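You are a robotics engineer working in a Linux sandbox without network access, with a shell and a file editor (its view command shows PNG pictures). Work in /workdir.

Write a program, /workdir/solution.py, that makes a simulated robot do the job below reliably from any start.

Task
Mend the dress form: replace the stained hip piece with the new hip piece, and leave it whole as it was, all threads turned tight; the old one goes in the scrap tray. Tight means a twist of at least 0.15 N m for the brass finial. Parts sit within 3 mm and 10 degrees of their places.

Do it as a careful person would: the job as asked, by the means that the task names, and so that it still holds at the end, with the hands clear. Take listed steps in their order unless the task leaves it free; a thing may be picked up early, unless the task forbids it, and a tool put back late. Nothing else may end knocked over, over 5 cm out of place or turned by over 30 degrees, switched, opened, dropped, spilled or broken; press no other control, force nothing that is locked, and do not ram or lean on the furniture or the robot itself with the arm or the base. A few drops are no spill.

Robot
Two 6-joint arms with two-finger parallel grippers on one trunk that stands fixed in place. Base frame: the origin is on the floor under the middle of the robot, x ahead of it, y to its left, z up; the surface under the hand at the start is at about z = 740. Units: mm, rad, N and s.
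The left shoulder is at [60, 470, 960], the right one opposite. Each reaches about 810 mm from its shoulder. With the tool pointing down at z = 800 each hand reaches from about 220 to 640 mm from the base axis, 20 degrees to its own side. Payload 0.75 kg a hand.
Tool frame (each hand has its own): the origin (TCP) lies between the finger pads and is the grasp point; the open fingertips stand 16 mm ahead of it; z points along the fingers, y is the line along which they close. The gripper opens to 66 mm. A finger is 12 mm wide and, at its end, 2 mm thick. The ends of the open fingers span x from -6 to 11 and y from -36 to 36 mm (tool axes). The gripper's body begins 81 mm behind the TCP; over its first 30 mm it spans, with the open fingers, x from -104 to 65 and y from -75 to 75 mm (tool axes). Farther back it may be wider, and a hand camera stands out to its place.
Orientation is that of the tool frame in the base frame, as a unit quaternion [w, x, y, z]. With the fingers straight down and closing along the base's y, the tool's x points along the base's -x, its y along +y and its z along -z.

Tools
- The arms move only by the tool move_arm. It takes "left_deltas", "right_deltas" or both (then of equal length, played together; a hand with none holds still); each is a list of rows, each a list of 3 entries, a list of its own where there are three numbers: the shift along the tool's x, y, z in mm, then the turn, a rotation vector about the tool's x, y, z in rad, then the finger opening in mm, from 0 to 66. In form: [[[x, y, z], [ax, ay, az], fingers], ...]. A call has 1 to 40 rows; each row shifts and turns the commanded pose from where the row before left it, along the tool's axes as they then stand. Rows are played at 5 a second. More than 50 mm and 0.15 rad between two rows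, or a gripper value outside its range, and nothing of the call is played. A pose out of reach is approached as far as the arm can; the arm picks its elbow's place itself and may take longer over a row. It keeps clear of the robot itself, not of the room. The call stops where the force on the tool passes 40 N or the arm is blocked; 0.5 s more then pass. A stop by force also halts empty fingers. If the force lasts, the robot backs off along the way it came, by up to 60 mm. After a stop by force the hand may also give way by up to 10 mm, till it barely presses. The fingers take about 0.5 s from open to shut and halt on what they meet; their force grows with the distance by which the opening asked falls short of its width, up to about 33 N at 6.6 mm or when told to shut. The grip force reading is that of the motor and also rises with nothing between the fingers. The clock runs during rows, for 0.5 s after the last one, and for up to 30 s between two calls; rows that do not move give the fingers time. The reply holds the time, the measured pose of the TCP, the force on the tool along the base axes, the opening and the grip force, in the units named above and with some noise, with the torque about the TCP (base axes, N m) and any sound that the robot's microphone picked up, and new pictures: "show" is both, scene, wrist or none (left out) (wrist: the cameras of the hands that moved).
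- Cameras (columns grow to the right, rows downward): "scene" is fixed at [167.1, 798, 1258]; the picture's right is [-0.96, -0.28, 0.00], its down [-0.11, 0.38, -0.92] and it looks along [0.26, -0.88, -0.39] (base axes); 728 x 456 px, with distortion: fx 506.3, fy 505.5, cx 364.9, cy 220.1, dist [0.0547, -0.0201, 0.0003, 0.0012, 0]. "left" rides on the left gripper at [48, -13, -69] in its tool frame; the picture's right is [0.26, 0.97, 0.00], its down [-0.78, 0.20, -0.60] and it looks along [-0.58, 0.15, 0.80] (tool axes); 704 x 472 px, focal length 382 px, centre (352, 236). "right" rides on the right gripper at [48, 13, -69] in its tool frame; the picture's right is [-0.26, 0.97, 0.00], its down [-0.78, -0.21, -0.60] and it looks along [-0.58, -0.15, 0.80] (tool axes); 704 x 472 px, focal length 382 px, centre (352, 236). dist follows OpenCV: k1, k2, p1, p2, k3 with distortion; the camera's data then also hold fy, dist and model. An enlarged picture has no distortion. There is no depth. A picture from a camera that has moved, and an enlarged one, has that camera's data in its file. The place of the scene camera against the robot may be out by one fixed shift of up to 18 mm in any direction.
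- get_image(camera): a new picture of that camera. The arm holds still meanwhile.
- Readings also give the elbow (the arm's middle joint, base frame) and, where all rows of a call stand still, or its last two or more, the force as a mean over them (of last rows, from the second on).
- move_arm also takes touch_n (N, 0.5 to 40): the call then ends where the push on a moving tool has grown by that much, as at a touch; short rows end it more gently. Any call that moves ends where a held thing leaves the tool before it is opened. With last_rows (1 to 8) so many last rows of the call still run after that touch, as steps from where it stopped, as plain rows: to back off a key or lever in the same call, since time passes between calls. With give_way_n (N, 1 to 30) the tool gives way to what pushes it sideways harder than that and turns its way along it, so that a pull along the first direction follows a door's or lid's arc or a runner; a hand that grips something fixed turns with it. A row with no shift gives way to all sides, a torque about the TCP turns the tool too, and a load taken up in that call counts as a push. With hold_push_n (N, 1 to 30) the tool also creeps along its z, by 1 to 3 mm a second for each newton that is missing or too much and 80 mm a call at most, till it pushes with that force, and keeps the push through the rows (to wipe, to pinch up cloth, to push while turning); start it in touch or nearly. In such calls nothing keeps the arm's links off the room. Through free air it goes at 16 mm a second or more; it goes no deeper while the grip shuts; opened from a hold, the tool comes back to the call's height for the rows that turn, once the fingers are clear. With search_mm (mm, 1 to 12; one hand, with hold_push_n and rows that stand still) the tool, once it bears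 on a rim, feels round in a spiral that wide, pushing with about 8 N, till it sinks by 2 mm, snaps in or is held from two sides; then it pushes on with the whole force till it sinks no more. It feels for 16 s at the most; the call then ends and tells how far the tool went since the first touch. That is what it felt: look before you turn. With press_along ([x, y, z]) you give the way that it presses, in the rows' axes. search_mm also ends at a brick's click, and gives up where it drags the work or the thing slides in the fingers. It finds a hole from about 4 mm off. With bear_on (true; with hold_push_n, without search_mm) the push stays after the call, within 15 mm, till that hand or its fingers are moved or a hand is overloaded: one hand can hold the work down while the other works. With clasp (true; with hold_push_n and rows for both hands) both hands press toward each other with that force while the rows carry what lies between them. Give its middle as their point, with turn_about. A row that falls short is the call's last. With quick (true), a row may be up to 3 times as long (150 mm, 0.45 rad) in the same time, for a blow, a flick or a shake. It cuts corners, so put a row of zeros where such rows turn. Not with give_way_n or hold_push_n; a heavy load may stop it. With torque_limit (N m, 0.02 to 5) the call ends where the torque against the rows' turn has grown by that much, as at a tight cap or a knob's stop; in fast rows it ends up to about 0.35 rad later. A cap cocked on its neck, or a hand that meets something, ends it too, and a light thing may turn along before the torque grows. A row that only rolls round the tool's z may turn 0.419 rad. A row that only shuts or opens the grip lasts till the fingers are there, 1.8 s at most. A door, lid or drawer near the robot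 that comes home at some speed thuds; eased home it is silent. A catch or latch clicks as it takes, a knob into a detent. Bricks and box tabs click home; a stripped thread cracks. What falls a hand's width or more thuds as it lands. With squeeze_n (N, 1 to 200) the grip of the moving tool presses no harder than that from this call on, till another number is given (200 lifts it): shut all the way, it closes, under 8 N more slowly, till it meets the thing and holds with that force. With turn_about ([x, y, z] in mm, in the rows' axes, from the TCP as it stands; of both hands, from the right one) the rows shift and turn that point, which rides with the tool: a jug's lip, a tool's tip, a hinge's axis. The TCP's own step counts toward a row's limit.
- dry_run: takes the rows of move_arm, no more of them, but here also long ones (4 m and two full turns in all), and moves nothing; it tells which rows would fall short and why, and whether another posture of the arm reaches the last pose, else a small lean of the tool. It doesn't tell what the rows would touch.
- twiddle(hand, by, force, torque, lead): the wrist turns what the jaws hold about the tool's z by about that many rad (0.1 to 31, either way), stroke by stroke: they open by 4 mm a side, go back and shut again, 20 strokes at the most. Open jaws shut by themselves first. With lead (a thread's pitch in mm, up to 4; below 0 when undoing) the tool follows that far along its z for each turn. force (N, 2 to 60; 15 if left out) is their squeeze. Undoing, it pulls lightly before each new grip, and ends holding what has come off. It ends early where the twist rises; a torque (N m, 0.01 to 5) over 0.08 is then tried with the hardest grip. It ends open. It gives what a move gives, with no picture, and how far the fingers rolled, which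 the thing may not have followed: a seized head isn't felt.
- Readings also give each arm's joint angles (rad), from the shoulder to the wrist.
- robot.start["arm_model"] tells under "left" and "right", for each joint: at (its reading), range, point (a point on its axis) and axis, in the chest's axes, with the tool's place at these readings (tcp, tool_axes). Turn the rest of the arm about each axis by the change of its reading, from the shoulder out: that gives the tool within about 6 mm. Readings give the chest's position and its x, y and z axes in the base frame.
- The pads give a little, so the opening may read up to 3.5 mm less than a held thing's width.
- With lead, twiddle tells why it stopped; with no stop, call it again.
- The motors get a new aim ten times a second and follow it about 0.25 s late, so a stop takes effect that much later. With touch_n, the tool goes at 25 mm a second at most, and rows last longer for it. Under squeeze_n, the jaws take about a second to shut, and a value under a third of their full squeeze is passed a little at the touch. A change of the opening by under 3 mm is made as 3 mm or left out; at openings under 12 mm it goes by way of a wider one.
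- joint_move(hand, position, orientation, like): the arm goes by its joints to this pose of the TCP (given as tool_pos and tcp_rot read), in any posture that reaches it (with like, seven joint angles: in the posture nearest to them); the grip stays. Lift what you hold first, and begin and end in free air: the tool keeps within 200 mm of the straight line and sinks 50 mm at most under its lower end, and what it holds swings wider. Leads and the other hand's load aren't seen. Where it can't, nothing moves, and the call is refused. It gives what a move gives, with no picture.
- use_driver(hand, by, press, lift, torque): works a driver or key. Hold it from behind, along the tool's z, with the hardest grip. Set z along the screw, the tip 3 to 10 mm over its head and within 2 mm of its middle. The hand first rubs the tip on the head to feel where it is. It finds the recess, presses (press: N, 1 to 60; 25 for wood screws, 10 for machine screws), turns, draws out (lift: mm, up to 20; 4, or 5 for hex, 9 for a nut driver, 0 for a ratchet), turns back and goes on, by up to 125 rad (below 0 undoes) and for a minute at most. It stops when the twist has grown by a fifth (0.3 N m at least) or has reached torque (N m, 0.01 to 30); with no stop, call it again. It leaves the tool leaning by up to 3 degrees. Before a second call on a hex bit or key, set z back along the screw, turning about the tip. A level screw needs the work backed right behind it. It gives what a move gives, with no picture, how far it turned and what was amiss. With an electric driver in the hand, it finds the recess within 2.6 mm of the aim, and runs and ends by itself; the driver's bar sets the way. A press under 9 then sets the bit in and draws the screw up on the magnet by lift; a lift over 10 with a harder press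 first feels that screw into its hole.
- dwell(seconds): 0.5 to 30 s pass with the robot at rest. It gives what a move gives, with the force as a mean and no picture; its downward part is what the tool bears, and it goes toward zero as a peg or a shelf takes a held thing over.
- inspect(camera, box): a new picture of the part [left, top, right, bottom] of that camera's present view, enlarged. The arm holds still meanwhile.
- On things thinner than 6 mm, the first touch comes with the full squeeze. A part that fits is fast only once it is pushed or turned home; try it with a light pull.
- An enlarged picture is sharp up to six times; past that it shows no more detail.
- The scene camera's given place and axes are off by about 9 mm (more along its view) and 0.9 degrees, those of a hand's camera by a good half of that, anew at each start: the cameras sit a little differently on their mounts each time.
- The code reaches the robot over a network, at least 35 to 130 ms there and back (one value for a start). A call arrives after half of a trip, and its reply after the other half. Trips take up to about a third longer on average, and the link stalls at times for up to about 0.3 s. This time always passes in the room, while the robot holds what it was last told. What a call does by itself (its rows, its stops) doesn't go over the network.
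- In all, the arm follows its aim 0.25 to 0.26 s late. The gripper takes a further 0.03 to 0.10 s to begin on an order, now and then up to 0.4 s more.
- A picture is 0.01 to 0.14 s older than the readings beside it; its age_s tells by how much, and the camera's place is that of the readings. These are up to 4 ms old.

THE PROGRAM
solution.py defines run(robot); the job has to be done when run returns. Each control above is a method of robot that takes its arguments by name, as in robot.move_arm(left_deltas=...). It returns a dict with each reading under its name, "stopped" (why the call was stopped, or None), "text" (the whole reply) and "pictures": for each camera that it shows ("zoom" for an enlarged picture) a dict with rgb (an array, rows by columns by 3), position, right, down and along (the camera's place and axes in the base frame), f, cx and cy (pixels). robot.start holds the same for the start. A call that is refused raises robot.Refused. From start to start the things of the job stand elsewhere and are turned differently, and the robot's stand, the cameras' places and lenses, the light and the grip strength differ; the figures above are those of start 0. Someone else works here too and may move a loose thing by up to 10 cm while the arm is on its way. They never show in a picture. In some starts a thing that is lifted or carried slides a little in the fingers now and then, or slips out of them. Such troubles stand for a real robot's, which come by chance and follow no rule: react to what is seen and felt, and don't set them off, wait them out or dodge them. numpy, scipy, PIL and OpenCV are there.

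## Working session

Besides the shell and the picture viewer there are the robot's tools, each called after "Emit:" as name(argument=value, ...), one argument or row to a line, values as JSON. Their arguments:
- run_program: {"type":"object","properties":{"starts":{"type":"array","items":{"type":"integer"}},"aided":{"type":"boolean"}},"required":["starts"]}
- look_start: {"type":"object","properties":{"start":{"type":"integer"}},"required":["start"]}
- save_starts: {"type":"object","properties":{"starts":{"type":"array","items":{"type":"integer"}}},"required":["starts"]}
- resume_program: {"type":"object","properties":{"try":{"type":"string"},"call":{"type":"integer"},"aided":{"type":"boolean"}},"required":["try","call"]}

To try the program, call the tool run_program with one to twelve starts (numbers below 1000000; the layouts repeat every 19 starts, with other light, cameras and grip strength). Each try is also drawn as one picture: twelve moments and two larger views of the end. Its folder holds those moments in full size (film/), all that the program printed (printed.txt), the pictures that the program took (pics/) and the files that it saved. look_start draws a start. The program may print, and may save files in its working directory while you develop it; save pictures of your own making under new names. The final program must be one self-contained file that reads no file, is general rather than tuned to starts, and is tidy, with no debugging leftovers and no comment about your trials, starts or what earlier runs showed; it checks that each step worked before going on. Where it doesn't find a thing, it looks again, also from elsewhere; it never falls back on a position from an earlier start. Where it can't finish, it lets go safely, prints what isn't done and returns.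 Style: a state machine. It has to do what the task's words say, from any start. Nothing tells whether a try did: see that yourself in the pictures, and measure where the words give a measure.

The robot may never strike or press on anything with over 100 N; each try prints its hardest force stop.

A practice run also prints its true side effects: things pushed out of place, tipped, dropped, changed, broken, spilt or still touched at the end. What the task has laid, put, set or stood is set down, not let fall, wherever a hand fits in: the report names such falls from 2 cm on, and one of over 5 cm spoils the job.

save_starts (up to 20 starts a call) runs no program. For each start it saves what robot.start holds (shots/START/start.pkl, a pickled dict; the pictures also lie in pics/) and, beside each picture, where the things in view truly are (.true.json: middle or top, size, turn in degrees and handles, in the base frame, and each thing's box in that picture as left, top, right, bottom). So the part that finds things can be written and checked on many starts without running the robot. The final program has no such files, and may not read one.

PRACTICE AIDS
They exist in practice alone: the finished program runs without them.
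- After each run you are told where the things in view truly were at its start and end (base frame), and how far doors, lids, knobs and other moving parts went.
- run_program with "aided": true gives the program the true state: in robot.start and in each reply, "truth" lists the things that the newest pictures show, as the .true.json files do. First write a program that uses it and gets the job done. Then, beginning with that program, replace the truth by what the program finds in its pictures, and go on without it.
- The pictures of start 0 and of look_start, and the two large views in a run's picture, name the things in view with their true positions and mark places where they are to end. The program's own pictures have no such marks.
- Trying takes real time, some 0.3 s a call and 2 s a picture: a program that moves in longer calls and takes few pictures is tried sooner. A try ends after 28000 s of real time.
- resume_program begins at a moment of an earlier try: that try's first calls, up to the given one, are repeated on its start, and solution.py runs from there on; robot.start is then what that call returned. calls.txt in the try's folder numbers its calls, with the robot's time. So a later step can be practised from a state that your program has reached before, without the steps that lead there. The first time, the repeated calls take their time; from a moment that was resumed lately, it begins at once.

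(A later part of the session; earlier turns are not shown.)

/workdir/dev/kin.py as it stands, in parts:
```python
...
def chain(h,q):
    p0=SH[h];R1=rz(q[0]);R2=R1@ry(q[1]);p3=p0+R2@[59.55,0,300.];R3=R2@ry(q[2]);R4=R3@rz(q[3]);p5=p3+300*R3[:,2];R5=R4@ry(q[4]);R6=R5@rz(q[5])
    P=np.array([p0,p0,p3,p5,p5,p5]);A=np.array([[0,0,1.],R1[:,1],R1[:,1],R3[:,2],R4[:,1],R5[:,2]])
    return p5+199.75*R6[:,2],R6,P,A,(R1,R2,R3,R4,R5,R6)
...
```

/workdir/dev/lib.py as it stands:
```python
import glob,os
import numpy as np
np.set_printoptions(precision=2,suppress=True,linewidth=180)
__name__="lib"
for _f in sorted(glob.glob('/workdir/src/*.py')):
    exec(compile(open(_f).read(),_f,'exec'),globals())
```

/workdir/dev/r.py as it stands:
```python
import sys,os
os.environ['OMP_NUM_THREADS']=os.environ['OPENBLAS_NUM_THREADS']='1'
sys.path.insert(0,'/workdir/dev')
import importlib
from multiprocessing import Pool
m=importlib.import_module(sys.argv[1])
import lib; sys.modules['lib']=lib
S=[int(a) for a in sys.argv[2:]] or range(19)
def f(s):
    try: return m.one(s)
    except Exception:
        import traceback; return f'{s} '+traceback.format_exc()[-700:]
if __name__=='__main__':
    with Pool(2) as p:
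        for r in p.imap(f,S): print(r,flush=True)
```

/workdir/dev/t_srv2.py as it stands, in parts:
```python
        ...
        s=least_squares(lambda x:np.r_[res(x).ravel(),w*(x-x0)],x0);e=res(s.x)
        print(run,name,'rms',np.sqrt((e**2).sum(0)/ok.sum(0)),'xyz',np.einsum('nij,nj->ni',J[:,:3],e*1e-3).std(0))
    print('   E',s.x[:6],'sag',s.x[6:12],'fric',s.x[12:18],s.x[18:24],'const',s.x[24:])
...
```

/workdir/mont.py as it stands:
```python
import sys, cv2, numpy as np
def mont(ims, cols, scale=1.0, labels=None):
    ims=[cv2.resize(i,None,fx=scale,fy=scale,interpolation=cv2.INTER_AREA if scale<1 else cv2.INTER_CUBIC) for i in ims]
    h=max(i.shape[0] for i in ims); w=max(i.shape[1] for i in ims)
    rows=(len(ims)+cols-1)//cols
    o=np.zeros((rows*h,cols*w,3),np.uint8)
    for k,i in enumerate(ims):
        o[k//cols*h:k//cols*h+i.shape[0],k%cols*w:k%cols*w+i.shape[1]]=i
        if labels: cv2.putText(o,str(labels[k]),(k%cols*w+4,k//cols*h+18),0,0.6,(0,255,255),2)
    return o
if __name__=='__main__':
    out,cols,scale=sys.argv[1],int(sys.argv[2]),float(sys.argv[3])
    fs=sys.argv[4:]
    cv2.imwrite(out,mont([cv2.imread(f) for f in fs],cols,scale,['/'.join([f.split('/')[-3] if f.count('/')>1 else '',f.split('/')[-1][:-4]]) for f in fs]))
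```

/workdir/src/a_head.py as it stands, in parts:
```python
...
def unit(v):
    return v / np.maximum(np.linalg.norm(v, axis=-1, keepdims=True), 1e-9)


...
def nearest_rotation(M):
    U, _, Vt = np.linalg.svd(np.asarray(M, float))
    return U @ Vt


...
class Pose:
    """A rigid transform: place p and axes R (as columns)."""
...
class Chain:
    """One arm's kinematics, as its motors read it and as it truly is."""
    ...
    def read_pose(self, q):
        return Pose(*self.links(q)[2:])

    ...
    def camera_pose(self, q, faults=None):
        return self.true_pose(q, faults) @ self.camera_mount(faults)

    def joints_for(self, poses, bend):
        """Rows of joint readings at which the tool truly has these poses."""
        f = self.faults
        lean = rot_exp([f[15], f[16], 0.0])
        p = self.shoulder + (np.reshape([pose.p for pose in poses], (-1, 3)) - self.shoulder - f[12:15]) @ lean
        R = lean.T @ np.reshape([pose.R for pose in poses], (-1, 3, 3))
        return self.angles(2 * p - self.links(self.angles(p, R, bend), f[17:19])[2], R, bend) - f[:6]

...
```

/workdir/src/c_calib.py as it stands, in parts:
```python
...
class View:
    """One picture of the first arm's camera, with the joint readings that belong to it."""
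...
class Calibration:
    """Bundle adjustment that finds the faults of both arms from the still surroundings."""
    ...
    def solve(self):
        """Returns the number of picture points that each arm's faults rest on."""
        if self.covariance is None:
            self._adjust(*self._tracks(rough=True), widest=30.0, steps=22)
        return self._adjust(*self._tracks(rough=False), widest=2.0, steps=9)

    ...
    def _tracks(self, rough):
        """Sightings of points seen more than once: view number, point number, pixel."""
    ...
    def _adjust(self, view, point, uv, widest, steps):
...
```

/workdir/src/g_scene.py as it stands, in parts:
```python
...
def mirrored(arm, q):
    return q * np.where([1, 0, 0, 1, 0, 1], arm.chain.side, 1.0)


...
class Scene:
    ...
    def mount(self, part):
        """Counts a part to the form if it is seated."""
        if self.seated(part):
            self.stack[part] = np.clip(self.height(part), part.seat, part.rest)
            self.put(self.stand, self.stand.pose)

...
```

```bash
cd /workdir; grep -v '   T' runs/033_start17/log.txt | grep -v ' go ' | cut -c1-150 | head -70; grep 'new hip' runs/032_start17/log.txt | grep fit | head -5 | cut -c1-150
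```

```text
   0.0 == explore call 0 
  77.0 calib [187, 1133] 137 [2.5, 2.3]
  77.0   fit#1 18 leaflet s0.58 n855 d[ 1.   7.1  5.7  0.  -0.  -0.4]
  77.0   fit#2 18 stand s0.38 n8575 d[ 6.4  2.6  1.5  0.  -0.  -5.5]
  77.0   fit#3 18 scrap tray s0.51 n1546 d[-4.3 -0.7 -3.5  0.   0.   3.9]
  77.0   fit#4 18 spare part board s0.32 n1262 d[-4.2 -2.1  4.1  0.  -0.  -1. ]
  77.0   fit#5 18 spare part board s0.34 n1835 d[-1.9  1.8  1.6  0.   0.  -2.7]
  77.0   fit#6 18 new hip piece s0.25 n2487 d[ 1.7  2.5  2.5  0.4 -0.7  4.7]
  77.0   fit#7 18 new hip piece s0.11 n2005 d[ 2.6  1.  -8.1 -3.5 -8.7  0.8]
  77.0   fit#8 18 new hip piece s0.13 n1995 d[-2.7 -0.4  0.8  7.5 -2.9 -3.4]
 183.7   fit#9 16 new hip piece s0.27 n2262 d[-0.7  2.8  3.1  0.4 -0.6  4.4]
 183.7   fit#10 16 new hip piece s0.10 n1724 d[ 2.5 -3.2 -5.3 -2.7 -2.9 -5.2]
 183.7   fit#11 16 new hip piece s0.12 n1162 d[  5.4   1.8  -6.1   1.3 -11.2  14.8]
 183.7   fit#12 16 new hip piece s0.11 n1816 d[-1.7  1.4 -4.5 10.9 -1.6  0.4]
 183.7   fit#13 16 new hip piece s0.16 n1393 d[ 2.8  4.1  1.2  4.1  0.1 -6.5]
 183.7   fit#14 16 new hip piece s0.18 n1431 d[-0.7  1.3 -0.9  2.2  3.8 -1.9]
 234.4   fit#15 4 new hip piece s0.13 n328 d[ 0.7 -2.1  0.3  0.4 -3.1 -7.4]
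 234.4   fit#16 4 new hip piece s0.18 n689 d[ 2.1  0.4 -0.  -1.6 -1.3  1.8]
 234.4   fit#17 4 new hip piece s0.14 n476 d[ 1.5 -4.1 -1.8  0.3  1.7  0.5]
 234.4   fit#18 4 new hip piece s0.19 n448 d[-1.1  0.   0.9  3.  -6.  -0.2]
 251.8   fit#19 4 new hip piece s0.15 n889 d[-2.6 -0.5  3.1  0.6  0.6 -9. ]
 251.8   fit#20 4 new hip piece s0.16 n348 d[-0.2  5.   0.5  6.5 -2.3 -8. ]
 251.8   fit#21 4 new hip piece s0.17 n284 d[ 0.5 -2.9  3.7 -6.7  1.6 18.1]
 251.8   fit#22 4 new hip piece s0.12 n558 d[ 0.   0.7 -1.6  5.2 -0.5 -0.9]
 251.8   fit#23 4 new hip piece s0.17 n341 d[ 1.3  4.1  8.  -7.3 -3.3  1.9]
 251.8   fit#24 4 new hip piece s0.16 n400 d[-0.1  1.9  3.2 -5.7  9.2  0.3]
 277.4   fit#25 4 new hip piece s0.16 n496 d[ 0.2  2.3 -5.6 -3.  -0.4 -6.1]
 277.4   fit#26 4 new hip piece s0.10 n596 d[ 4.2  0.8  0.3  4.1 -3.6 -2. ]
 293.7   fit#27 4 new hip piece s0.12 n559 d[ 4.9 -1.3  2.2 -3.8 -5.4  8.6]
 293.7   fit#28 4 new hip piece s0.21 n380 d[-2.  -1.7  0.9 -1.5 -2.2 -1.4]
 293.7   fit#29 4 new hip piece s0.18 n257 d[-0.1 -6.9 -0.2 -9.2 -2.1  0.9]
 293.7   fit#30 4 new hip piece s0.10 n628 d[ 2.3  0.4  2.9  0.8 -4.5 -4.2]
 293.7   fit#31 4 new hip piece s0.13 n594 d[-2.9  3.7 -0.9  9.8  1.4  1.1]
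 293.7   fit#32 4 new hip piece s0.13 n396 d[ 0.6  3.3 -3.5  0.8 -4.9  2.5]
 320.3   fit#33 4 new hip piece s0.13 n618 d[ 3.1  3.2  0.2  0.9 -2.9 -5. ]
 320.3   fit#34 4 new hip piece s0.13 n702 d[ 0.4  2.2  0.4  1.1  1.8 -0.1]
 320.3   fit#35 4 new hip piece s0.12 n565 d[-4.7  0.5  0.8 -0.8  5.7 -3.2]
 320.3   fit#36 4 new hip piece s0.10 n515 d[ 0.4  1.4  0.4 -0.5 -1.3  3.4]
 335.6   fit#37 4 new hip piece s0.11 n447 d[-3.7  1.9  2.6 -5.   5.9 -6.9]
 335.6   fit#38 4 new hip piece s0.17 n272 d[-4.9 -3.7  3.1  0.2  6.1  4. ]
 335.6   fit#39 4 new hip piece s0.13 n661 d[ 1.1 -2.7  0.4  6.  -3.1 -3.3]
 361.5   fit#40 4 new hip piece s0.15 n551 d[-5.2  2.8 -5.3  2.6  6.   2.5]
 361.5   fit#41 4 new hip piece s0.10 n744 d[-0.4  2.4 -8.1 -1.3 -9.7  0.7]
 361.5   fit#42 4 new hip piece s0.14 n580 d[-1.4  0.6 -7.2  9.5  1.  -5.4]
 361.5   fit#43 4 new hip piece s0.09 n387 d[-1.8  1.4 -2.1  4.6 -1.1 -2.6]
 376.9   fit#44 4 new hip piece s0.14 n122 d[ 7.8 -1.2  0.5  2.2 -4.9 -5.2]
 376.9   fit#45 4 new hip piece s0.13 n710 d[-2.4  3.8 -6.3  1.2  2.7 -6.7]
 376.9   fit#46 4 new hip piece s0.07 n830 d[ 1.6  2.5 -1.7 -4.7  2.   2.6]
 376.9 !! Hopeless('the new hip piece is nowhere to be seen')
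 384.8 END dress form sta [453.0, -52.0, 851.0] -98.0 0; new hip piece [513.0, 203.0, 783.0] -14.0 0; bust piece [451.0, -52.0, 894.0] -98.0 0; oak ne
  76.9   fit#6 18 new hip piece s0.55 n2480 d[-0.  -1.3 -0.9  0.   0.2  5.4] sd[0.3 0.3 0.4]
 153.1   fit#12 26 new hip piece s0.55 n3343 d[ 0.2 -0.   1.3  0.1 -0.3 -0.2] sd[0.3 0.3 0.3]
 617.3   fit#70 1 new hip piece s0.79 n163 d[-0.3 -1.4 -0.4 -0.2  0.2 -0.1] sd[0.5 0.2 0.2]
 619.4   fit#71 1 new hip piece s0.87 n176 d[-0.6  0.6 -0.1  0.1 -0.  -0. ] sd[0.3 0.2 0.2]
 622.6   fit#72 1 new hip piece s0.80 n127 d[-0.7  0.6 -0.8  0.   0.1  0.3] sd[0.3 0.2 0.2]
```

```bash
cd /workdir && ls runs/033_start17/pics | head -50; ls runs/033_start17/ runs/033_start17/f
```

```text
000_left.json
000_left.png
000_right.json
000_right.png
000_scene.json
000_scene.png
002_left.json
002_left.png
004_left.json
004_left.png
006_left.json
006_left.png
007_left.json
007_left.png
009_left.json
009_left.png
011_left.json
011_left.png
012_left.json
012_left.png
014_left.json
014_left.png
017_right.json
017_right.png
018_right.json
018_right.png
020_right.json
020_right.png
021_right.json
021_right.png
023_right.json
023_right.png
025_right.json
025_right.png
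026_right.json
026_right.png
028_right.json
028_right.png
031_left.json
031_left.png
032_left.json
032_left.png
034_left.json
034_left.png
035_left.json
035_left.png
037_left.json
037_left.png
038_left.json
038_left.png
runs/033_start17/:
calls.txt
f
film
film.png
log.txt
pics
printed.txt
servo.pkl
solution.py

runs/033_start17/f:
015.jpg
016.jpg
017.jpg
018.jpg
019.jpg
020.jpg
021.jpg
022.jpg
023.jpg
024.jpg
025.jpg
026.jpg
027.jpg
028.jpg
029.jpg
030.jpg
031.jpg
032.jpg
033.jpg
034.jpg
035.jpg
036.jpg
037.jpg
038.jpg
039.jpg
040.jpg
041.jpg
042.jpg
043.jpg
044.jpg
045.jpg
046.jpg
```

```bash
cd /workdir && grep calib runs/03[123]_start*/log.txt | cut -c1-120; grep -v ' go ' runs/032_start17/log.txt | head -12 | cut -c1-130; python3 mont.py v/a.jpg 4 0.5 runs/033_start17/pics/0{00,02,04,06,07,09,11,12}_left.png runs/033_start17/pics/0{17,18,20,21}_right.png; cat src/c_calib.py
```

```text
runs/031_start0/log.txt:  75.8 calib [1154, 699] 215 [1.9, 1.9]
runs/031_start0/log.txt: 146.3 calib [2103, 1535] 388 [1.8, 1.8]
runs/031_start1/log.txt:  76.0 calib [383, 1296] 198 [1.9, 1.9]
runs/031_start1/log.txt: 154.1 calib [964, 1814] 257 [1.8, 1.8]
runs/031_start16/log.txt:  75.2 calib [657, 898] 146 [12.0, 9.4]
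runs/031_start16/log.txt: 149.3 calib [1455, 1896] 322 [1.8, 1.8]
runs/031_start17/log.txt:  77.0 calib [335, 1196] 163 [12.6, 9.4]
runs/031_start17/log.txt: 152.8 calib [683, 2301] 266 [1.9, 1.9]
runs/031_start18/log.txt:  75.6 calib [782, 1248] 223 [1.9, 1.9]
runs/031_start18/log.txt: 151.2 calib [2273, 2609] 547 [1.7, 1.7]
runs/031_start4/log.txt:  75.4 calib [674, 1091] 176 [2.0, 2.0]
runs/031_start4/log.txt: 146.6 calib [1300, 2021] 291 [1.8, 1.8]
runs/031_start5/log.txt:  75.0 calib [2294, 782] 407 [1.9, 1.9]
runs/031_start5/log.txt: 147.3 calib [3489, 1869] 558 [1.7, 1.7]
runs/031_start9/log.txt:  77.4 calib [1413, 1084] 247 [1.9, 1.9]
runs/031_start9/log.txt: 150.8 calib [2628, 2419] 541 [1.8, 1.7]
runs/032_start12/log.txt:  75.2 calib [1189, 670] 205 [3.1, 2.2]
runs/032_start12/log.txt: 144.3 calib [1965, 1435] 292 [1.8, 1.8]
runs/032_start17/log.txt:  76.9 calib [349, 1152] 147 [2.1, 2.2]
runs/032_start17/log.txt: 153.1 calib [784, 2224] 281 [1.8, 1.8]
runs/032_start18/log.txt:  75.6 calib [731, 1262] 215 [1.9, 2.0]
runs/032_start18/log.txt: 151.2 calib [2158, 2561] 513 [1.7, 1.7]
runs/032_start2/log.txt:  75.7 calib [1036, 949] 187 [1.9, 1.9]
runs/032_start2/log.txt: 148.4 calib [2001, 1635] 318 [1.8, 1.8]
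runs/032_start3/log.txt:  75.1 calib [873, 1653] 306 [1.9, 1.9]
runs/032_start3/log.txt: 149.9 calib [2166, 3058] 597 [1.7, 1.8]
runs/032_start4/log.txt:  74.9 calib [660, 1137] 161 [2.0, 2.0]
runs/032_start4/log.txt: 146.2 calib [1315, 1988] 274 [1.8, 1.8]
runs/032_start6/log.txt:  75.6 calib [502, 1263] 173 [2.0, 1.9]
runs/032_start6/log.txt: 158.2 calib [1082, 2126] 284 [1.8, 1.8]
runs/032_start9/log.txt:  77.4 calib [1459, 1181] 276 [1.9, 1.8]
runs/032_start9/log.txt: 151.1 calib [2732, 2496] 558 [1.8, 1.7]
runs/033_start12/log.txt:  75.3 calib [1278, 701] 235 [1.9, 1.9]
runs/033_start12/log.txt: 143.0 calib [2116, 1442] 339 [1.8, 1.8]
runs/033_start17/log.txt:  77.0 calib [187, 1133] 137 [2.5, 2.3]
runs/033_start2/log.txt:  75.6 calib [998, 855] 211 [1.9, 1.9]
runs/033_start2/log.txt: 148.3 calib [1987, 1515] 358 [1.8, 1.8]
runs/033_start3/log.txt:  75.2 calib [875, 1741] 307 [1.9, 1.8]
runs/033_start3/log.txt: 150.7 calib [2022, 3154] 602 [1.7, 1.8]
runs/033_start4/log.txt:  75.0 calib [694, 1200] 184 [2.0, 2.0]
runs/033_start4/log.txt: 146.8 calib [1315, 2169] 299 [1.8, 1.8]
runs/033_start6/log.txt:  76.1 calib [585, 1253] 197 [2.0, 1.9]
runs/033_start6/log.txt: 157.0 calib [1193, 2102] 302 [1.8, 1.8]
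runs/033_start7/log.txt:  75.4 calib [1111, 1290] 310 [1.9, 1.9]
runs/033_start7/log.txt: 149.5 calib [2513, 2502] 525 [1.7, 1.7]
runs/033_start8/log.txt:  76.5 calib [928, 786] 200 [1.9, 1.9]
runs/033_start8/log.txt: 149.0 calib [2264, 2072] 510 [1.8, 1.8]
   0.0 == explore call 0 
   0.0    T 
  76.9 calib [349, 1152] 147 [2.1, 2.2]
  76.9   fit#1 18 leaflet s0.75 n835 d[ 3.3  6.2  3.2 -0.3 -0.2 -0.6] sd[0.4 0.3 0.4]
  76.9   fit#2 18 stand s0.56 n9184 d[-0.7  2.1 -1.5 -0.2 -0.1  0.9] sd[0.2 0.2 0.2]
  76.9   fit#3 18 scrap tray s0.57 n1580 d[-2.2 -2.3 -4.2  0.1 -0.2  3.9] sd[0.3 0.3 0.4]
  76.9   fit#4 18 spare part board s0.65 n1865 d[-1.2  1.8 -3.  -0.   0.1 -2. ] sd[0.3 0.3 0.4]
  76.9   fit#5 18 spare part board s0.28 n1393 d[ 1.8 -2.4  2.7 -0.  -0.2 -1. ] sd[0.3 0.3 0.5]
  76.9   fit#6 18 new hip piece s0.55 n2480 d[-0.  -1.3 -0.9  0.   0.2  5.4] sd[0.3 0.3 0.4]
 153.1 calib [784, 2224] 281 [1.8, 1.8]
 153.1   fit#7 8 stand s0.60 n5512 d[-1.2 -0.3  1.3  0.2  0.  -0.2] sd[0.3 0.3 0.3]
 153.1   fit#8 8 stand s0.56 n5501 d[-1.2 -0.2  1.3  0.2  0.  -0.2] sd[0.3 0.3 0.3]


# ------------------------------------------------- pictures and calibration

class View:
    """One picture of the first arm's camera, with the joint readings that belong to it."""

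    def __init__(self, picture, arms):
        self.arms = [(arm.chain, arm.q, round(arm.opening)) for arm in arms]
        self.chain, self.q, _ = self.arms[0]
        self.rgb = np.ascontiguousarray(picture["rgb"], np.uint8)
        self.f = float(picture["f"])
        self.centre = np.array([picture["cx"], picture["cy"]], float) - 0.5
        self.size = np.array(self.rgb.shape[1::-1])
        self._tones = {}
        self.update()

    def update(self):
        self.camera = self.chain.camera_pose(self.q)
        self.hands = [Body("hand", hand_shape(opening, chain is not self.chain), chain.true_pose(q))
                      for chain, q, opening in self.arms]

    def nudged(self, nudge):
        view = copy.copy(self)
        view.camera = self.camera.nudged(nudge)
        return view

    def tones(self, blur):
        """Log brightness and two colour differences, blurred by so many pixels."""
        level = int(np.log2(max(blur, 1.0)) * 2)
        if level not in self._tones:
            r, g, b = np.log(self.rgb.astype(np.float32) + 16).transpose(2, 0, 1)
            tones = np.dstack([0.3 * r + 0.5 * g + 0.2 * b, 1.5 * (r - g), 0.75 * (r + g) - 1.5 * b])
            self._tones[level] = cv2.GaussianBlur(tones, (0, 0), 0.5 * 2 ** (level / 2))
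        return self._tones[level]

    def sample(self, uv, blur):
        flat = uv.reshape(-1, uv.shape[-2], 2).astype(np.float32)
        values = cv2.remap(self.tones(blur), flat, None, cv2.INTER_LINEAR, borderMode=cv2.BORDER_REPLICATE)
        return values.reshape(*uv.shape[:-1], 3)

    def project(self, points):
        x = (np.asarray(points, float) - self.camera.p) @ self.camera.R
        return self.f * x[..., :2] / np.maximum(x[..., 2:], 1.0) + self.centre

    def depth(self, points):
        return (np.asarray(points, float) - self.camera.p) @ self.camera.R[:, 2]

    def rays(self, uv):
        x = (np.asarray(uv, float) - self.centre) / self.f
        return unit(np.concatenate([x, np.ones_like(x[..., :1])], -1) @ self.camera.R.T)

    def on_level(self, uv, z):
        """Where the rays of these pixels meet the level z."""
        d = self.rays(uv)
        return self.camera.p + d * (z - self.camera.p[2]) / np.minimum(d[..., 2:], -1e-3)

    def shows(self, uv, margin=0):
        return ((uv >= margin) & (uv <= self.size - 1 - margin)).all(-1)


class Calibration:
    """Bundle adjustment that finds the faults of both arms from the still surroundings."""

    PIXEL_NOISE = 0.35
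    POSE_NOISE = np.array([0.15] * 3 + [0.0003] * 3)

    def __init__(self, chains):
        self.chains, self.views, self.features = list(chains), [], []
        self.sift = cv2.SIFT_create(1800, contrastThreshold=0.015, enable_precise_upscale=True)
        self.candidates = {}
        self.points = np.zeros((0, 3))
        self.covariance = None

    def add(self, view):
        grey = cv2.cvtColor(view.rgb, cv2.COLOR_RGB2GRAY)
        keys, descriptors = self.sift.detectAndCompute(grey, None)
        if len(keys) < 30:
            return
        descriptors = np.sqrt(descriptors / np.maximum(descriptors.sum(1, keepdims=True), 1e-6))
        pixels = np.array([k.pt for k in keys])
        for i, (earlier_pixels, earlier) in enumerate(self.features):
            alike = earlier @ descriptors.T
            best = alike.argmax(1)
            gaps = np.sqrt(np.maximum(2 - 2 * np.partition(alike, -2, axis=1)[:, -2:], 1e-9))
            ratio = gaps[:, 1] / gaps[:, 0]
            moved = np.linalg.norm(pixels[best] - earlier_pixels, axis=1) > 3
            own = np.flatnonzero((ratio < 0.85) & moved & (alike.argmax(0)[best] == np.arange(len(best))))
            self.candidates[i, len(self.views)] = own, best[own], ratio[own]
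        self.views.append(view)
        self.features.append((pixels, descriptors))

    def solve(self):
        """Returns the number of picture points that each arm's faults rest on."""
        if self.covariance is None:
            self._adjust(*self._tracks(rough=True), widest=30.0, steps=22)
        return self._adjust(*self._tracks(rough=False), widest=2.0, steps=9)

    def doubt(self, chain, q):
        """Standard deviation of the tool's place at q, in mm."""
        n, k = len(FAULT_SPREAD), self.chains.index(chain)
        slope = self._slopes(chain.true_pose, chain, q)[:3]
        return np.sqrt(np.trace(slope @ self.covariance[k * n:k * n + n, k * n:k * n + n] @ slope.T))

    @staticmethod
    def _slopes(pose_of, chain, q):
        here = pose_of(q)
        return np.transpose([here.to(pose_of(q, chain.faults + step)) * 1e3
                             for step in np.diag(FAULT_SPREAD) * 1e-3])

    def _pair(self, i, j, rough):
        """The matches of two views that agree with their geometry."""
        a, b, ratio = self.candidates[i, j]
        first, second = self.views[i], self.views[j]
        uv_a, uv_b = self.features[i][0][a], self.features[j][0][b]
        ray_a, ray_b = first.rays(uv_a), second.rays(uv_b)
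        base = unit(second.camera.p - first.camera.p)
        miss = np.abs((unit(np.cross(base, ray_a)) * ray_b).sum(1))
        if not rough:
            keep = (miss < 2.0 / first.f) & (ray_a @ base > ray_b @ base - 0.01)
            return (a[keep], b[keep]) if keep.sum() >= 8 else ((), ())
        keep = (miss < 0.2) & (ratio < 0.75)
        if keep.sum() < 15:
            return (), ()
        lens = np.array([[first.f, 0, first.centre[0]], [0, first.f, first.centre[1]], [0, 0, 1]])
        _, fits = cv2.findEssentialMat(uv_a[keep], uv_b[keep], lens, cv2.USAC_ACCURATE, 0.999, 1.0)
        if fits is None or np.count_nonzero(fits) < 15:
            return (), ()
        return a[keep][fits.ravel() > 0], b[keep][fits.ravel() > 0]

    def _tracks(self, rough):
        """Sightings of points seen more than once: view number, point number, pixel."""
        counts = [len(uv) for uv, _ in self.features]
        first = np.r_[0, np.cumsum(counts)]
        links = np.array([(first[i] + a, first[j] + b) for i, j in self.candidates
                          for a, b in zip(*self._pair(i, j, rough))], int).reshape(-1, 2)
        graph = sparse.coo_matrix((np.ones(len(links)), links.T), shape=(first[-1],) * 2)
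        label = sparse.csgraph.connected_components(graph, directed=False)[1]
        view = np.repeat(np.arange(len(counts)), counts)
        length = np.bincount(label)
        distinct = np.bincount(np.unique(label * len(counts) + view) // len(counts))
        keep = ((length > 1) & (length == distinct))[label]
        pixels = np.concatenate([uv for uv, _ in self.features])
        return view[keep], np.unique(label[keep], return_inverse=True)[1], pixels[keep]

    def _triangulate(self, view, point, uv):
        rays = np.zeros((len(uv), 3))
        for i, v in enumerate(self.views):
            rays[view == i] = v.rays(uv[view == i])
        eyes = np.array([v.camera.p for v in self.views])[view]
        across = 1.0005 * np.eye(3) - rays[:, :, None] * rays[:, None, :]
        A, b = np.zeros((point.max() + 1, 3, 3)), np.zeros((point.max() + 1, 3, 1))
        np.add.at(A, point, across)
        np.add.at(b, point, across @ (eyes + 600 * rays)[..., None])
        return np.linalg.solve(A, b)[..., 0]

    def _adjust(self, view, point, uv, widest, steps):
        if len(view) < 50:
            return [0] * len(self.chains)
        views, n = self.views, len(FAULT_SPREAD)
        shared = n * len(self.chains)
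        X = self._triangulate(view, point, uv)
        state = np.r_[np.concatenate([c.faults / FAULT_SPREAD for c in self.chains]), np.zeros(6 * len(views))]
        f, centre = views[0].f, views[0].centre

        def spread_out(blocks, index, count):
            width = blocks.shape[2]
            return sparse.bsr_matrix((blocks, index, np.arange(len(index) + 1)),
                                     shape=(2 * len(index), width * count)).tocsr()

        for step in range(steps):
            lever = np.c_[np.zeros((6 * len(views), shared)), np.diag(np.tile(self.POSE_NOISE, len(views)))]
            for i, v in enumerate(views):
                k = n * self.chains.index(v.chain)
                lever[6 * i:6 * i + 6, k:k + n] = self._slopes(v.chain.camera_pose, v.chain, v.q)
            cameras = [v.camera.nudged(d * self.POSE_NOISE) for v, d in zip(views, state[shared:].reshape(-1, 6))]
            R = np.array([c.R for c in cameras])[view]
            sight = X[point] - np.array([c.p for c in cameras])[view]
            x = np.einsum("nji,nj->ni", R, sight)
            z = np.maximum(x[:, 2:], 40.0)
            error = f * x[:, :2] / z + centre - uv
            miss = np.linalg.norm(error, axis=1)
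            weight = (x[:, 2] > 40) / np.hypot(1, miss / max(0.6, widest * 0.75 ** step)) / self.PIXEL_NOISE
            lens = np.concatenate([np.tile(np.eye(2), (len(x), 1, 1)), -(x[:, :2] / z)[..., None]], 2)
            by_point = (f * weight[:, None] / z)[..., None] * lens @ R.transpose(0, 2, 1)
            by_camera = np.concatenate([-by_point, by_point @ cross_matrices(sight)], 2)
            Jc, Jx = spread_out(by_camera, view, len(views)), spread_out(by_point, point, len(X))
            Hx = np.tile(1e-5 * np.eye(3), (len(X), 1, 1))
            np.add.at(Hx, point, by_point.transpose(0, 2, 1) @ by_point)
            Hx_inv = sparse.bsr_matrix((np.linalg.inv(Hx), np.arange(len(X)), np.arange(len(X) + 1))).tocsr()
            e, W = (error * weight[:, None]).ravel(), Jc.T @ Jx
            H = lever.T @ (Jc.T @ Jc - W @ Hx_inv @ W.T).toarray() @ lever + np.eye(len(state))
            change = -np.linalg.solve(H, lever.T @ (Jc.T @ e - W @ (Hx_inv @ (Jx.T @ e))) + state)
            X -= (Hx_inv @ (Jx.T @ e + W.T @ (lever @ change))).reshape(-1, 3)
            state += change
            for k, chain in enumerate(self.chains):
                chain.faults = state[k * n:k * n + n] * FAULT_SPREAD
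            for v in views:
                v.update()
        good = miss < 1.0
        self.covariance = np.linalg.inv(H)[:shared, :shared]
        self.points = X[np.bincount(point[good], minlength=len(X)) >= 3]
        owner = np.array([self.chains.index(v.chain) for v in views])[view]
        return [int(np.count_nonzero(good & (owner == k))) for k in range(len(self.chains))]
```

View /workdir/v/a.jpg

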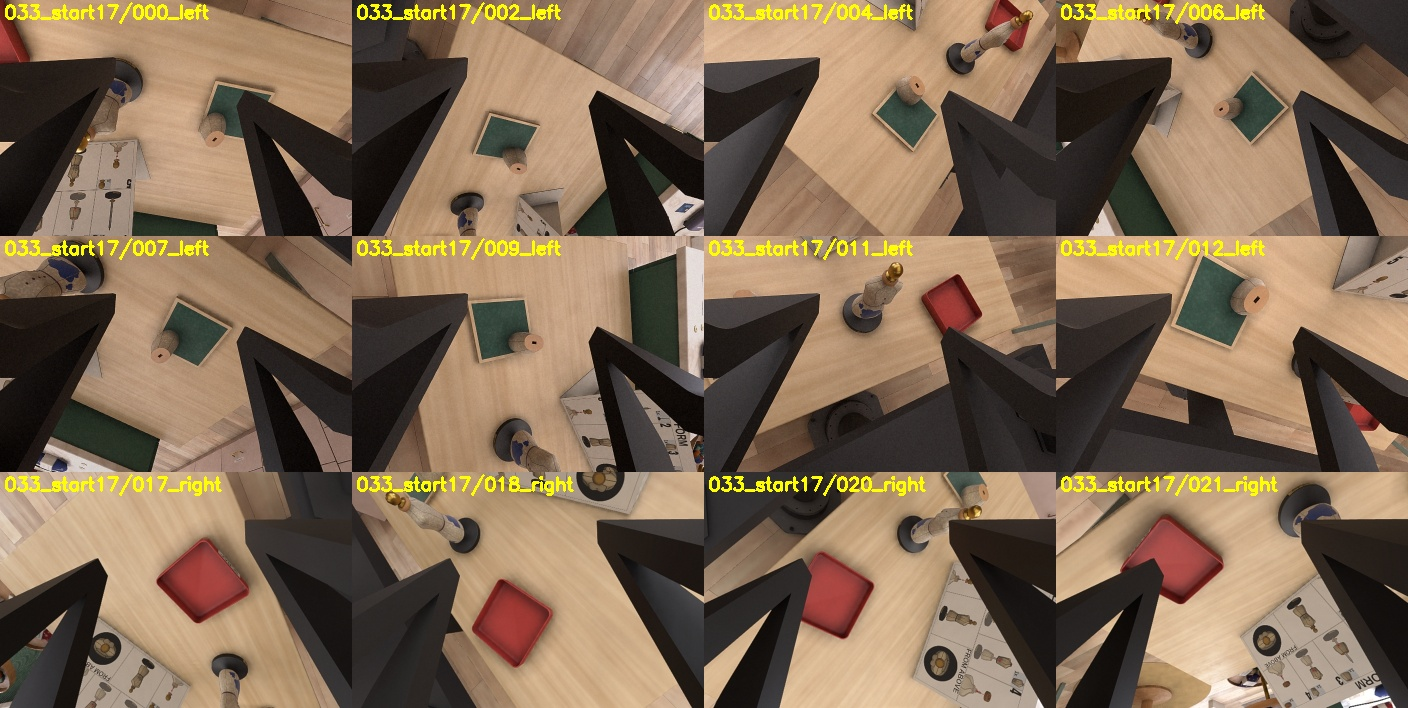

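```bash
cd /workdir && cat runs/033_start17/pics/004_left.json | tr -d ' \n'; echo; cat dev/dv.py; sed -n '/^# -.*arm/,$p' src/a_head.py | head -150; ls runs | tr '\n' ' '; df -h . | tail -1
```

```text
{"position":[587.9,494.0,1226.0],"right":[-0.691,-0.6268,0.3599],"down":[-0.6981,0.7079,-0.1076],"along":[-0.1873,-0.3255,-0.9268],"f":382.0,"cx":352.0,"cy":236.0,"age_s":0.02}
"offline helpers"
import sys; sys.path.insert(0,'/workdir/dev');sys.path.insert(0,'/workdir')
from lib import *
import pickle,glob,time
from mont import mont
def ld(r,chains=None):
    D=pickle.load(open(glob.glob(f'/workdir/runs/{r}_*/log.pkl')[0],'rb'));V=D['views']
    for v in V:
        v._tones={}
        if isinstance(getattr(v,'other',None),Pose): v.other=None
        if chains: v.chain=chains['left' if v.chain.side>0 else 'right']
        v.update()
    return V
def draw(v,bodies,others=(),z=2,crop=True,cam=None,size=700):
    w=v if cam is None else cam
    S=[Sighting(b,w,[o for o in list(bodies)+list(others) if o is not b],1.0) for b in bodies]
    uv=np.concatenate([s.uv for s in S])
    lo,hi=np.zeros(2),v.size.astype(float)
    if crop and len(uv):
        c=(uv.min(0)+uv.max(0))/2;h=(uv.max(0)-uv.min(0)).max()/2*1.12+8;lo,hi=c-h,c+h
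    z=size/(hi-lo).max()
    M=np.array([[-z,0,z*hi[0]],[0,-z,z*hi[1]]])
    im=cv2.warpAffine(v.rgb[...,::-1].copy(),M,tuple(np.int32((hi-lo)*z+0.01)),flags=cv2.INTER_CUBIC)
    im=(255*(im/255.)**0.8).astype(np.uint8)
    for b,s in zip(bodies,S):
        votes=s.pull(b.pose,w.camera,0.2)[4]
        for u,k in zip(s.uv,votes):
            p=(M@np.r_[u,1]*16).astype(int);cv2.circle(im,tuple(p),24,(0,255,0) if k>0.4 else (0,0,255),-1,cv2.LINE_AA,4)
    return im
def show(ims,cols,scale=1.0,labels=None,out='/workdir/v/a.jpg'): cv2.imwrite(out,mont(ims,cols,scale,labels))
def tpose(v,name):
    t=[t for t in v.truth if name in t['name']][0];c=t['centre'];return Pose([c[0],c[1],t['foot_top_z'][0]],rot_z(np.radians(t['yaw'])))
002_start0 003_start0 004_start0 005_start0 006_start0 007_start0 008_start0 009_start0 010_start0 011_start0 012_start0 013_start0 014_start0 015_start0 016_start0 017_start0 018_start0 019_start0 020_start0 021_start0 021_start1 021_start2 021_start3 022_start10 022_start11 022_start12 022_start13 022_start14 022_start15 022_start4 022_start5 022_start6 022_start7 022_start8 022_start9 023_start16 023_start17 023_start18 024_start0 024_start16 025_start17 025_start4 026_start0 026_start17 026_start4 026_start7 027_start7 028_start7 029_start7 030_start4 030_start7 031_start0 031_start1 031_start16 031_start17 031_start18 031_start4 031_start5 031_start9 032_start12 032_start17 032_start18 032_start2 032_start3 032_start4 032_start6 032_start9 033_start12 033_start17 033_start2 033_start3 033_start4 033_start6 033_start7 033_start8 /dev/vda        252G  5.2G   76G   7% /
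```

```bash
cd /workdir && sed -n 105,266p src/a_head.py
```

```text
class Pose:
    """A rigid transform: place p and axes R (as columns)."""

    def __init__(self, p=(0.0, 0.0, 0.0), R=np.eye(3)):
        self.p, self.R = np.array(p, float), np.array(R, float)

    def __matmul__(self, other):
        return Pose(self.p + self.R @ other.p, self.R @ other.R)

    def __call__(self, points):
        return np.asarray(points, float) @ self.R.T + self.p

    def inv(self):
        return Pose(-self.R.T @ self.p, self.R.T)

    def shifted(self, d):
        return Pose(self.p + d, self.R)

    def raised(self, dz):
        return self.shifted(dz * UP)

    def spun(self, angle):
        """Turned round its own z."""
        return Pose(self.p, self.R @ rot_z(angle))

    def backed(self, distance):
        return self.shifted(-distance * self.R[:, 2])

    def nudged(self, d):
        """Shifted by d[:3] and turned on the spot by d[3:], both in the outer axes."""
        return Pose(self.p + d[:3], rot_exp(d[3:]) @ self.R)

    def to(self, other):
        """The nudge that leads to the other pose."""
        return np.r_[other.p - self.p, rot_log(other.R @ self.R.T)]

    def tilt(self):
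        return np.degrees(np.arccos(np.clip(self.R[2, 2], -1, 1)))

    def yaw(self):
        return np.arctan2(self.R[1, 0] - self.R[0, 1], self.R[0, 0] + self.R[1, 1])


# -------------------------------------------------------------- kinematics

UPPER_ARM, ELBOW_OFFSET, FOREARM, HAND_LENGTH = 300.0, 59.55, 300.0, 199.75
JOINT_LOW = np.array([-3.054, -1.815, 0.3, -3.054, -1.833, -3.054])
JOINT_HIGH = np.array([3.054, 1.222, 3.107, 3.054, 2.199, 3.054])
JOINT_GIVE = np.array([0.0028, 0.0022, 0.0028, 0.008, 0.006, 0.08])  # rad for each N m

# How an arm differs from its drawing, with the spread to be expected: joint zeros,
# camera shift, camera turn, shoulder shift, shoulder lean, link lengths.
FAULT_SPREAD = np.r_[[0.035] * 6, [6.0] * 3, [0.009] * 3, [1.2] * 3, [0.002] * 2, [0.6] * 2]


def within_limits(q, margin=0.08):
    return ((q > JOINT_LOW + margin) & (q < JOINT_HIGH - margin)).all(-1)


class Chain:
    """One arm's kinematics, as its motors read it and as it truly is."""

    def __init__(self, hand, start):
        self.side = side = 1.0 if hand == "left" else -1.0
        self.shoulder = np.add(start["arm_model"][hand]["point"][1], np.round(start["chest position"]))
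        self.signs = np.array([-side, 1, 1, -side, 1, -side])
        self.mount = Pose([47.8, -12.6 * side, -69.35], nearest_rotation(np.transpose(
            [[0.2560 * side, 0.9667, 0.0], [-0.7763, 0.2056 * side, -0.5960], [-0.5762, 0.1526 * side, 0.8030]])))
        self.faults = np.zeros(len(FAULT_SPREAD))

    def links(self, q, stretch=(0.0, 0.0)):
        """Elbow, wrist, tool point and tool axes for one or many sets of joint angles."""
        q = np.moveaxis(q, -1, 0)
        upper = rot_z(q[0]) @ rot_y(q[1])
        fore = upper @ rot_y(q[2])
        elbow = self.shoulder + upper @ [ELBOW_OFFSET, 0, UPPER_ARM + stretch[0]]
        wrist = elbow + (FOREARM + stretch[1]) * fore[..., 2]
        R = fore @ rot_z(q[3]) @ rot_y(q[4]) @ rot_z(q[5])
        return elbow, wrist, wrist + HAND_LENGTH * R[..., 2], R

    def read_pose(self, q):
        return Pose(*self.links(q)[2:])

    def angles(self, p, R, bend):
        """Joint angles for rows of places and axes, with the wrist bent to one side; NaN out of reach."""
        x, y, z = (p - HAND_LENGTH * R[:, :, 2] - self.shoulder).T
        upper, kink = np.hypot(ELBOW_OFFSET, UPPER_ARM), np.arctan2(ELBOW_OFFSET, UPPER_ARM)
        c = (x * x + y * y + z * z - upper ** 2 - FOREARM ** 2) / (2 * upper * FOREARM)
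        elbow = np.arccos(np.where(np.abs(c) <= 1, c, np.nan))
        waist = np.arctan2(y, x)
        shoulder = np.arctan2(np.hypot(x, y), z) - kink - np.arctan2(FOREARM * np.sin(elbow), upper + FOREARM * c)
        M = ((rot_z(waist) @ rot_y(shoulder + elbow + kink)).transpose(0, 2, 1) @ R).transpose(1, 2, 0)
        return np.array([waist, shoulder, elbow + kink, np.arctan2(bend * M[1, 2], bend * M[0, 2]),
                         bend * np.arccos(np.clip(M[2, 2], -1, 1)), np.arctan2(bend * M[2, 1], -bend * M[2, 0])]).T

    def true_pose(self, q, faults=None):
        f = self.faults if faults is None else faults
        tool = Pose(*self.links(q + f[:6], f[17:19])[2:])
        lean = rot_exp([f[15], f[16], 0.0])
        return Pose(self.shoulder + f[12:15] + lean @ (tool.p - self.shoulder), lean @ tool.R)

    def camera_mount(self, faults=None):
        f = self.faults if faults is None else faults
        return self.mount.nudged(f[6:12])

    def camera_pose(self, q, faults=None):
        return self.true_pose(q, faults) @ self.camera_mount(faults)

    def joints_for(self, poses, bend):
        """Rows of joint readings at which the tool truly has these poses."""
        f = self.faults
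        lean = rot_exp([f[15], f[16], 0.0])
        p = self.shoulder + (np.reshape([pose.p for pose in poses], (-1, 3)) - self.shoulder - f[12:15]) @ lean
        R = lean.T @ np.reshape([pose.R for pose in poses], (-1, 3, 3))
        return self.angles(2 * p - self.links(self.angles(p, R, bend), f[17:19])[2], R, bend) - f[:6]

    def bend(self, q):
        return 1.0 if q[4] + self.faults[4] >= 0 else -1.0

    def wrist_bend(self, q):
        """How far the wrist is from straight, as read or in truth."""
        return min(abs(q[4]), abs(q[4] + self.faults[4]))

    def postures(self, poses):
        """Pairs of a pose's number and joint readings, well inside their limits, that give it."""
        found = np.concatenate([self.joints_for(poses, bend) for bend in (1, -1)])
        return [(k % len(poses), found[k]) for k in np.flatnonzero(within_limits(found))]

    def looking(self, dip, roll):
        """The tool pose at which the camera, at the origin, has a free view along x and down by dip."""
        mount = self.camera_mount()
        sight = rot_z(np.radians(roll)) @ mount.R @ unit(np.array([0.0, -0.2, 1.0]))
        sine = np.clip(np.sin(np.radians(dip)) / np.hypot(sight[0], sight[2]), -1, 1)
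        lean = np.arcsin(sine) - np.arctan2(sight[0], sight[2])
        R = aim(-heading(rot_y(np.pi / 2 + lean) @ sight), np.degrees(lean), roll)
        return Pose(-R @ mount.p, R)

    def jacobian(self, q):
        """Shift and turn of the tool for a turn of each joint."""
        elbow, wrist, tool, R = self.links(q)
        across = rot_z(q[0])[:, 1]
        bend = (rot_z(q[0]) @ rot_y(q[1] + q[2]) @ rot_z(q[3]))[:, 1]
        axes = np.array([UP, across, across, unit(wrist - elbow), bend, R[:, 2]])
        pivots = np.array([self.shoulder, self.shoulder, elbow, wrist, wrist, wrist])
        return np.c_[np.cross(axes, tool - pivots), axes].T

    def weight_torques(self, q):
        """Rough torque of the arm's own weight on each joint, in N m."""
        elbow, wrist, tool, _ = self.links(q)
        J = self.jacobian(q)
        masses = [(7.8, (self.shoulder + elbow) / 2, 2), (8.8, elbow + 0.57 * (wrist - elbow), 3),
                  (8.8, wrist + 0.43 * (tool - wrist), 6)]
        return sum(-1e-3 * weight * (J[2] + np.cross(J[3:].T, at - tool)[:, 2]) * (np.arange(6) < carried_by)
                   for weight, at, carried_by in masses)

    def sag(self, q):
        """How far each joint hangs beyond its command."""
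        return self.weight_torques(q) * JOINT_GIVE

    def stiction(self, q):
        """How far each joint trails a command that moves."""
        return np.array([0.005, 0.0017, 0.0013, 0.0026, 0.002, 0.0048]) + 0.62 * np.abs(self.sag(q))
```

```bash
cd /workdir/dev && cat > cal_set.py <<'EOF'
"survey pictures of whole runs, as Views, with the final faults of the run for reference"
from dv import *
import json,os
RUNS=[os.path.basename(d) for d in sorted(glob.glob('/workdir/runs/03[1-9]_start*'))+sorted(glob.glob('/workdir/runs/0[4-9]*_start*')) if os.path.exists(d+'/pics/000_scene.png')]
class A: pass
def load(run,n=18):
    k=int(run.split('start')[1]);st=pickle.load(open(f'/workdir/shots/{k%19}/start.pkl','rb'))
    ref=sorted(glob.glob(f'/workdir/runs/{run}/s[0-9]*.pkl'))or sorted(glob.glob(f'/workdir/runs/03*_start{k}/s[0-9]*.pkl'))
    D=pickle.load(open(ref[-1],'rb')) if ref else None
    if D: st=D['start']
    arms={}
    for h in HANDS:
        a=arms[h]=A();a.chain=Chain(h,st);a.q=mirrored(a,HOME);a.opening=66
    V=[]
    for f in [f for f in sorted(glob.glob(f'/workdir/runs/{run}/pics/*.json')) if f.endswith(('left.json','right.json'))][:n]:
        h='left' if 'left' in f else 'right';p=json.load(open(f));a=arms[h];o=arms['right' if h=='left' else 'left']
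        p['rgb']=cv2.imread(f[:-4]+'png')[...,::-1]
        tool=Pose(p['position'],nearest_rotation(np.transpose([p[k] for k in('right','down','along')])))@a.chain.mount.inv()
        a.q=a.chain.joints_for([tool],1)[0];o.q=mirrored(o,HOME)
        if len(V)>=18:
            S=[];fh=open(f'/workdir/runs/{run}/servo.pkl','rb')
            try:
                while 1: S.append(pickle.load(fh))
            except EOFError: pass
            a.q=min((s['q'] for s in S if s['hand']==h),key=lambda q:np.linalg.norm(a.chain.read_pose(q).to(tool)*[1,1,1,300,300,300]))
        V.append(View(p,[a,o]))
    return V,[arms[h].chain for h in HANDS],D and [d['faults'] for d in D['arms']]
def scatter(V,chains,ref):
    "how far the views disagree (mm) on table points, with the reference as truth"
    out=[]
    for P in [(400,250,770),(400,0,850),(400,-250,760)]:
        eyes,rays=[],[]
        for v in V:
            c=v.chain.camera_pose(v.q,ref[chains.index(v.chain)]);x=c.inv()(P)
            if x[2]>50 and abs(x[0]/x[2])<0.92 and abs(x[1]/x[2])<0.62: eyes.append(v.camera.p);rays.append(v.camera.R@unit(x))
        M=np.eye(3)-np.einsum('ni,nj->nij',rays,rays);X=np.linalg.solve(M.sum(0),np.einsum('nij,nj->i',M,eyes))
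        out.append(np.sqrt((np.einsum('nij,nj->ni',M,X-np.array(eyes))**2).sum(1).mean()))
    return np.array(out)
EOF
cat > t_cal.py <<'EOF'
from cal_set import *
def one(i):
    run=RUNS[i];V,C,ref=load(run);t=time.time();cal=Calibration(C)
    for v in V: cal.add(v)
    t1=time.time();n=cal.solve()
    return f'{i} {run} {n} pts {len(cal.points)} scatter {scatter(V,C,ref).round(1)} feats {np.mean([len(f[0]) for f in cal.features]):.0f} {t1-t:.0f}+{time.time()-t1:.0f}s'
EOF
python3 r.py t_cal $(seq 0 23)
```

```text
0 031_start0 [1157, 697] pts 215 scatter [0.4 0.4 0.6] feats 694 2+1s
1 031_start1 [384, 1301] pts 196 scatter [0.4 0.4 0.4] feats 453 1+1s
2 031_start16 [653, 899] pts 145 scatter [3.7 4.4 4.5] feats 939 2+1s
3 031_start17 [314, 1192] pts 163 scatter [5.2 3.7 1.7] feats 689 2+1s
4 031_start18 [767, 1241] pts 220 scatter [0.5 0.5 0.6] feats 768 2+1s
5 031_start4 [678, 1091] pts 175 scatter [0.6 0.6 0.7] feats 718 2+1s
6 031_start5 [2288, 772] pts 407 scatter [0.4 0.4 0.4] feats 1106 2+1s
7 031_start9 [1419, 1086] pts 249 scatter [0.2 0.3 0.5] feats 1054 2+1s
8 032_start12 [1188, 670] pts 207 scatter [2.  3.2 3.5] feats 618 2+1s
9 032_start17 [354, 1155] pts 148 scatter [0.6 0.7 0.7] feats 684 2+1s
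10 032_start18 [739, 1266] pts 220 scatter [0.7 0.6 0.5] feats 768 2+1s
11 032_start2 [1032, 951] pts 183 scatter [0.7 0.5 0.3] feats 911 2+1s
12 032_start3 [869, 1657] pts 307 scatter [0.5 0.4 0.3] feats 826 2+1s
13 032_start4 [656, 1136] pts 159 scatter [0.6 0.4 0.3] feats 714 2+1s
14 032_start6 [497, 1266] pts 172 scatter [0.6 0.5 0.5] feats 591 2+1s
15 032_start9 [1473, 1184] pts 278 scatter [0.3 0.3 0.3] feats 1064 2+1s
16 033_start12 [1279, 701] pts 233 scatter [0.4 0.4 0.4] feats 624 2+1s
17 033_start17 [230, 1143] pts 144 scatter [1.5 1.7 2.6] feats 682 2+1s
18 033_start2 [992, 859] pts 207 scatter [0.4 0.4 0.2] feats 900 2+1s
19 033_start3 [858, 1738] pts 307 scatter [0.8 0.6 0.6] feats 835 2+2s
20 033_start4 [691, 1197] pts 186 scatter [0.7 0.5 0.4] feats 719 2+1s
21 033_start6 [584, 1249] pts 195 scatter [0.7 0.6 0.5] feats 594 2+1s
22 033_start7 [1104, 1280] pts 309 scatter [0.5 0.4 0.3] feats 795 2+1s
23 033_start8 [920, 786] pts 200 scatter [0.3 0.4 0.5] feats 652 2+1s
```

```bash
cd /workdir/dev && cat > t_cal2.py <<'EOF'
from cal_set import *
MODE=os.environ.get('M','')
class Cal(Calibration):
    def __init__(s,c):
        super().__init__(c)
        if 'c' in MODE: s.sift=cv2.SIFT_create(2500,contrastThreshold=0.008,enable_precise_upscale=True)
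    def solve(s):
        if s.covariance is None:
            s._adjust(*s._tracks(True),widest=30.,steps=22)
            if 'w' in MODE:
                for s.gate in (16,6): s._adjust(*s._tracks(False),widest=s.gate,steps=12)
        s.gate=2
        return s._adjust(*s._tracks(False),widest=2.,steps=9)
    def _pair(s,i,j,rough):
        if rough: return super()._pair(i,j,rough)
        a,b,ratio=s.candidates[i,j];first,second=s.views[i],s.views[j]
        ray_a,ray_b=first.rays(s.features[i][0][a]),second.rays(s.features[j][0][b])
        base=unit(second.camera.p-first.camera.p)
        miss=np.abs((unit(np.cross(base,ray_a))*ray_b).sum(1))
        keep=(miss<s.gate/first.f)&(ray_a@base>ray_b@base-0.01)
        return (a[keep],b[keep]) if keep.sum()>=8 else ((),())
def one(i):
    run=RUNS[i];V,C,ref=load(run);t=time.time();cal=Cal(C)
    for v in V: cal.add(v)
    t1=time.time();n=cal.solve()
    return f'{i} {run} {n} pts {len(cal.points)} scatter {scatter(V,C,ref).round(1)} feats {np.mean([len(f[0]) for f in cal.features]):.0f} {t1-t:.0f}+{time.time()-t1:.0f}s'
EOF
for m in w c cw; do echo == $m; M=$m python3 r.py t_cal2 1 2 3 8 9 14 17 19; done
```

```text
== w
1 031_start1 [399, 1301] pts 197 scatter [0.4 0.3 0.3] feats 453 1+2s
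2 031_start16 [713, 929] pts 154 scatter [0.5 0.8 0.6] feats 939 2+2s
3 031_start17 [413, 1207] pts 178 scatter [1.  0.6 0.4] feats 689 2+2s
8 032_start12 [1217, 689] pts 212 scatter [0.4 0.4 0.3] feats 618 2+2s
9 032_start17 [424, 1164] pts 161 scatter [0.5 0.4 0.4] feats 684 2+2s
14 032_start6 [512, 1261] pts 178 scatter [0.7 0.6 0.6] feats 591 2+2s
17 033_start17 [389, 1135] pts 159 scatter [0.9 0.6 0.7] feats 682 2+2s
19 033_start3 [869, 1740] pts 307 scatter [0.8 0.6 0.6] feats 835 2+2s
== c
1 031_start1 [1482, 1728] pts 332 scatter [0.5 0.4 0.4] feats 927 2+2s
2 031_start16 [1070, 1103] pts 161 scatter [3.4 4.3 4.3] feats 2206 6+2s
3 031_start17 [658, 1828] pts 230 scatter [0.6 0.5 0.8] feats 1706 4+2s
8 032_start12 [1690, 1231] pts 274 scatter [0.6 0.8 0.6] feats 1169 3+2s
9 032_start17 [698, 1796] pts 224 scatter [0.6 0.6 0.9] feats 1694 4+2s
14 032_start6 [1554, 1797] pts 298 scatter [0.9 0.7 0.6] feats 1209 3+2s
17 033_start17 [560, 1678] pts 184 scatter [3.8 3.5 2.6] feats 1698 4+1s
19 033_start3 [1756, 2289] pts 421 scatter [0.7 0.6 0.6] feats 1358 3+2s
== cw
1 031_start1 [1477, 1724] pts 332 scatter [0.5 0.4 0.4] feats 927 2+3s
2 031_start16 [1171, 1209] pts 171 scatter [0.6 0.6 0.6] feats 2206 6+3s
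3 031_start17 [697, 1821] pts 226 scatter [0.6 0.9 1. ] feats 1706 4+3s
8 032_start12 [1748, 1277] pts 284 scatter [0.4 0.4 0.4] feats 1169 2+3s
9 032_start17 [731, 1826] pts 221 scatter [0.6 0.6 0.8] feats 1694 4+3s
14 032_start6 [1549, 1788] pts 296 scatter [1.  0.7 0.6] feats 1209 2+3s
17 033_start17 [710, 1745] pts 206 scatter [0.7 0.6 0.8] feats 1698 4+3s
19 033_start3 [1752, 2292] pts 419 scatter [0.7 0.6 0.6] feats 1358 3+3s
```

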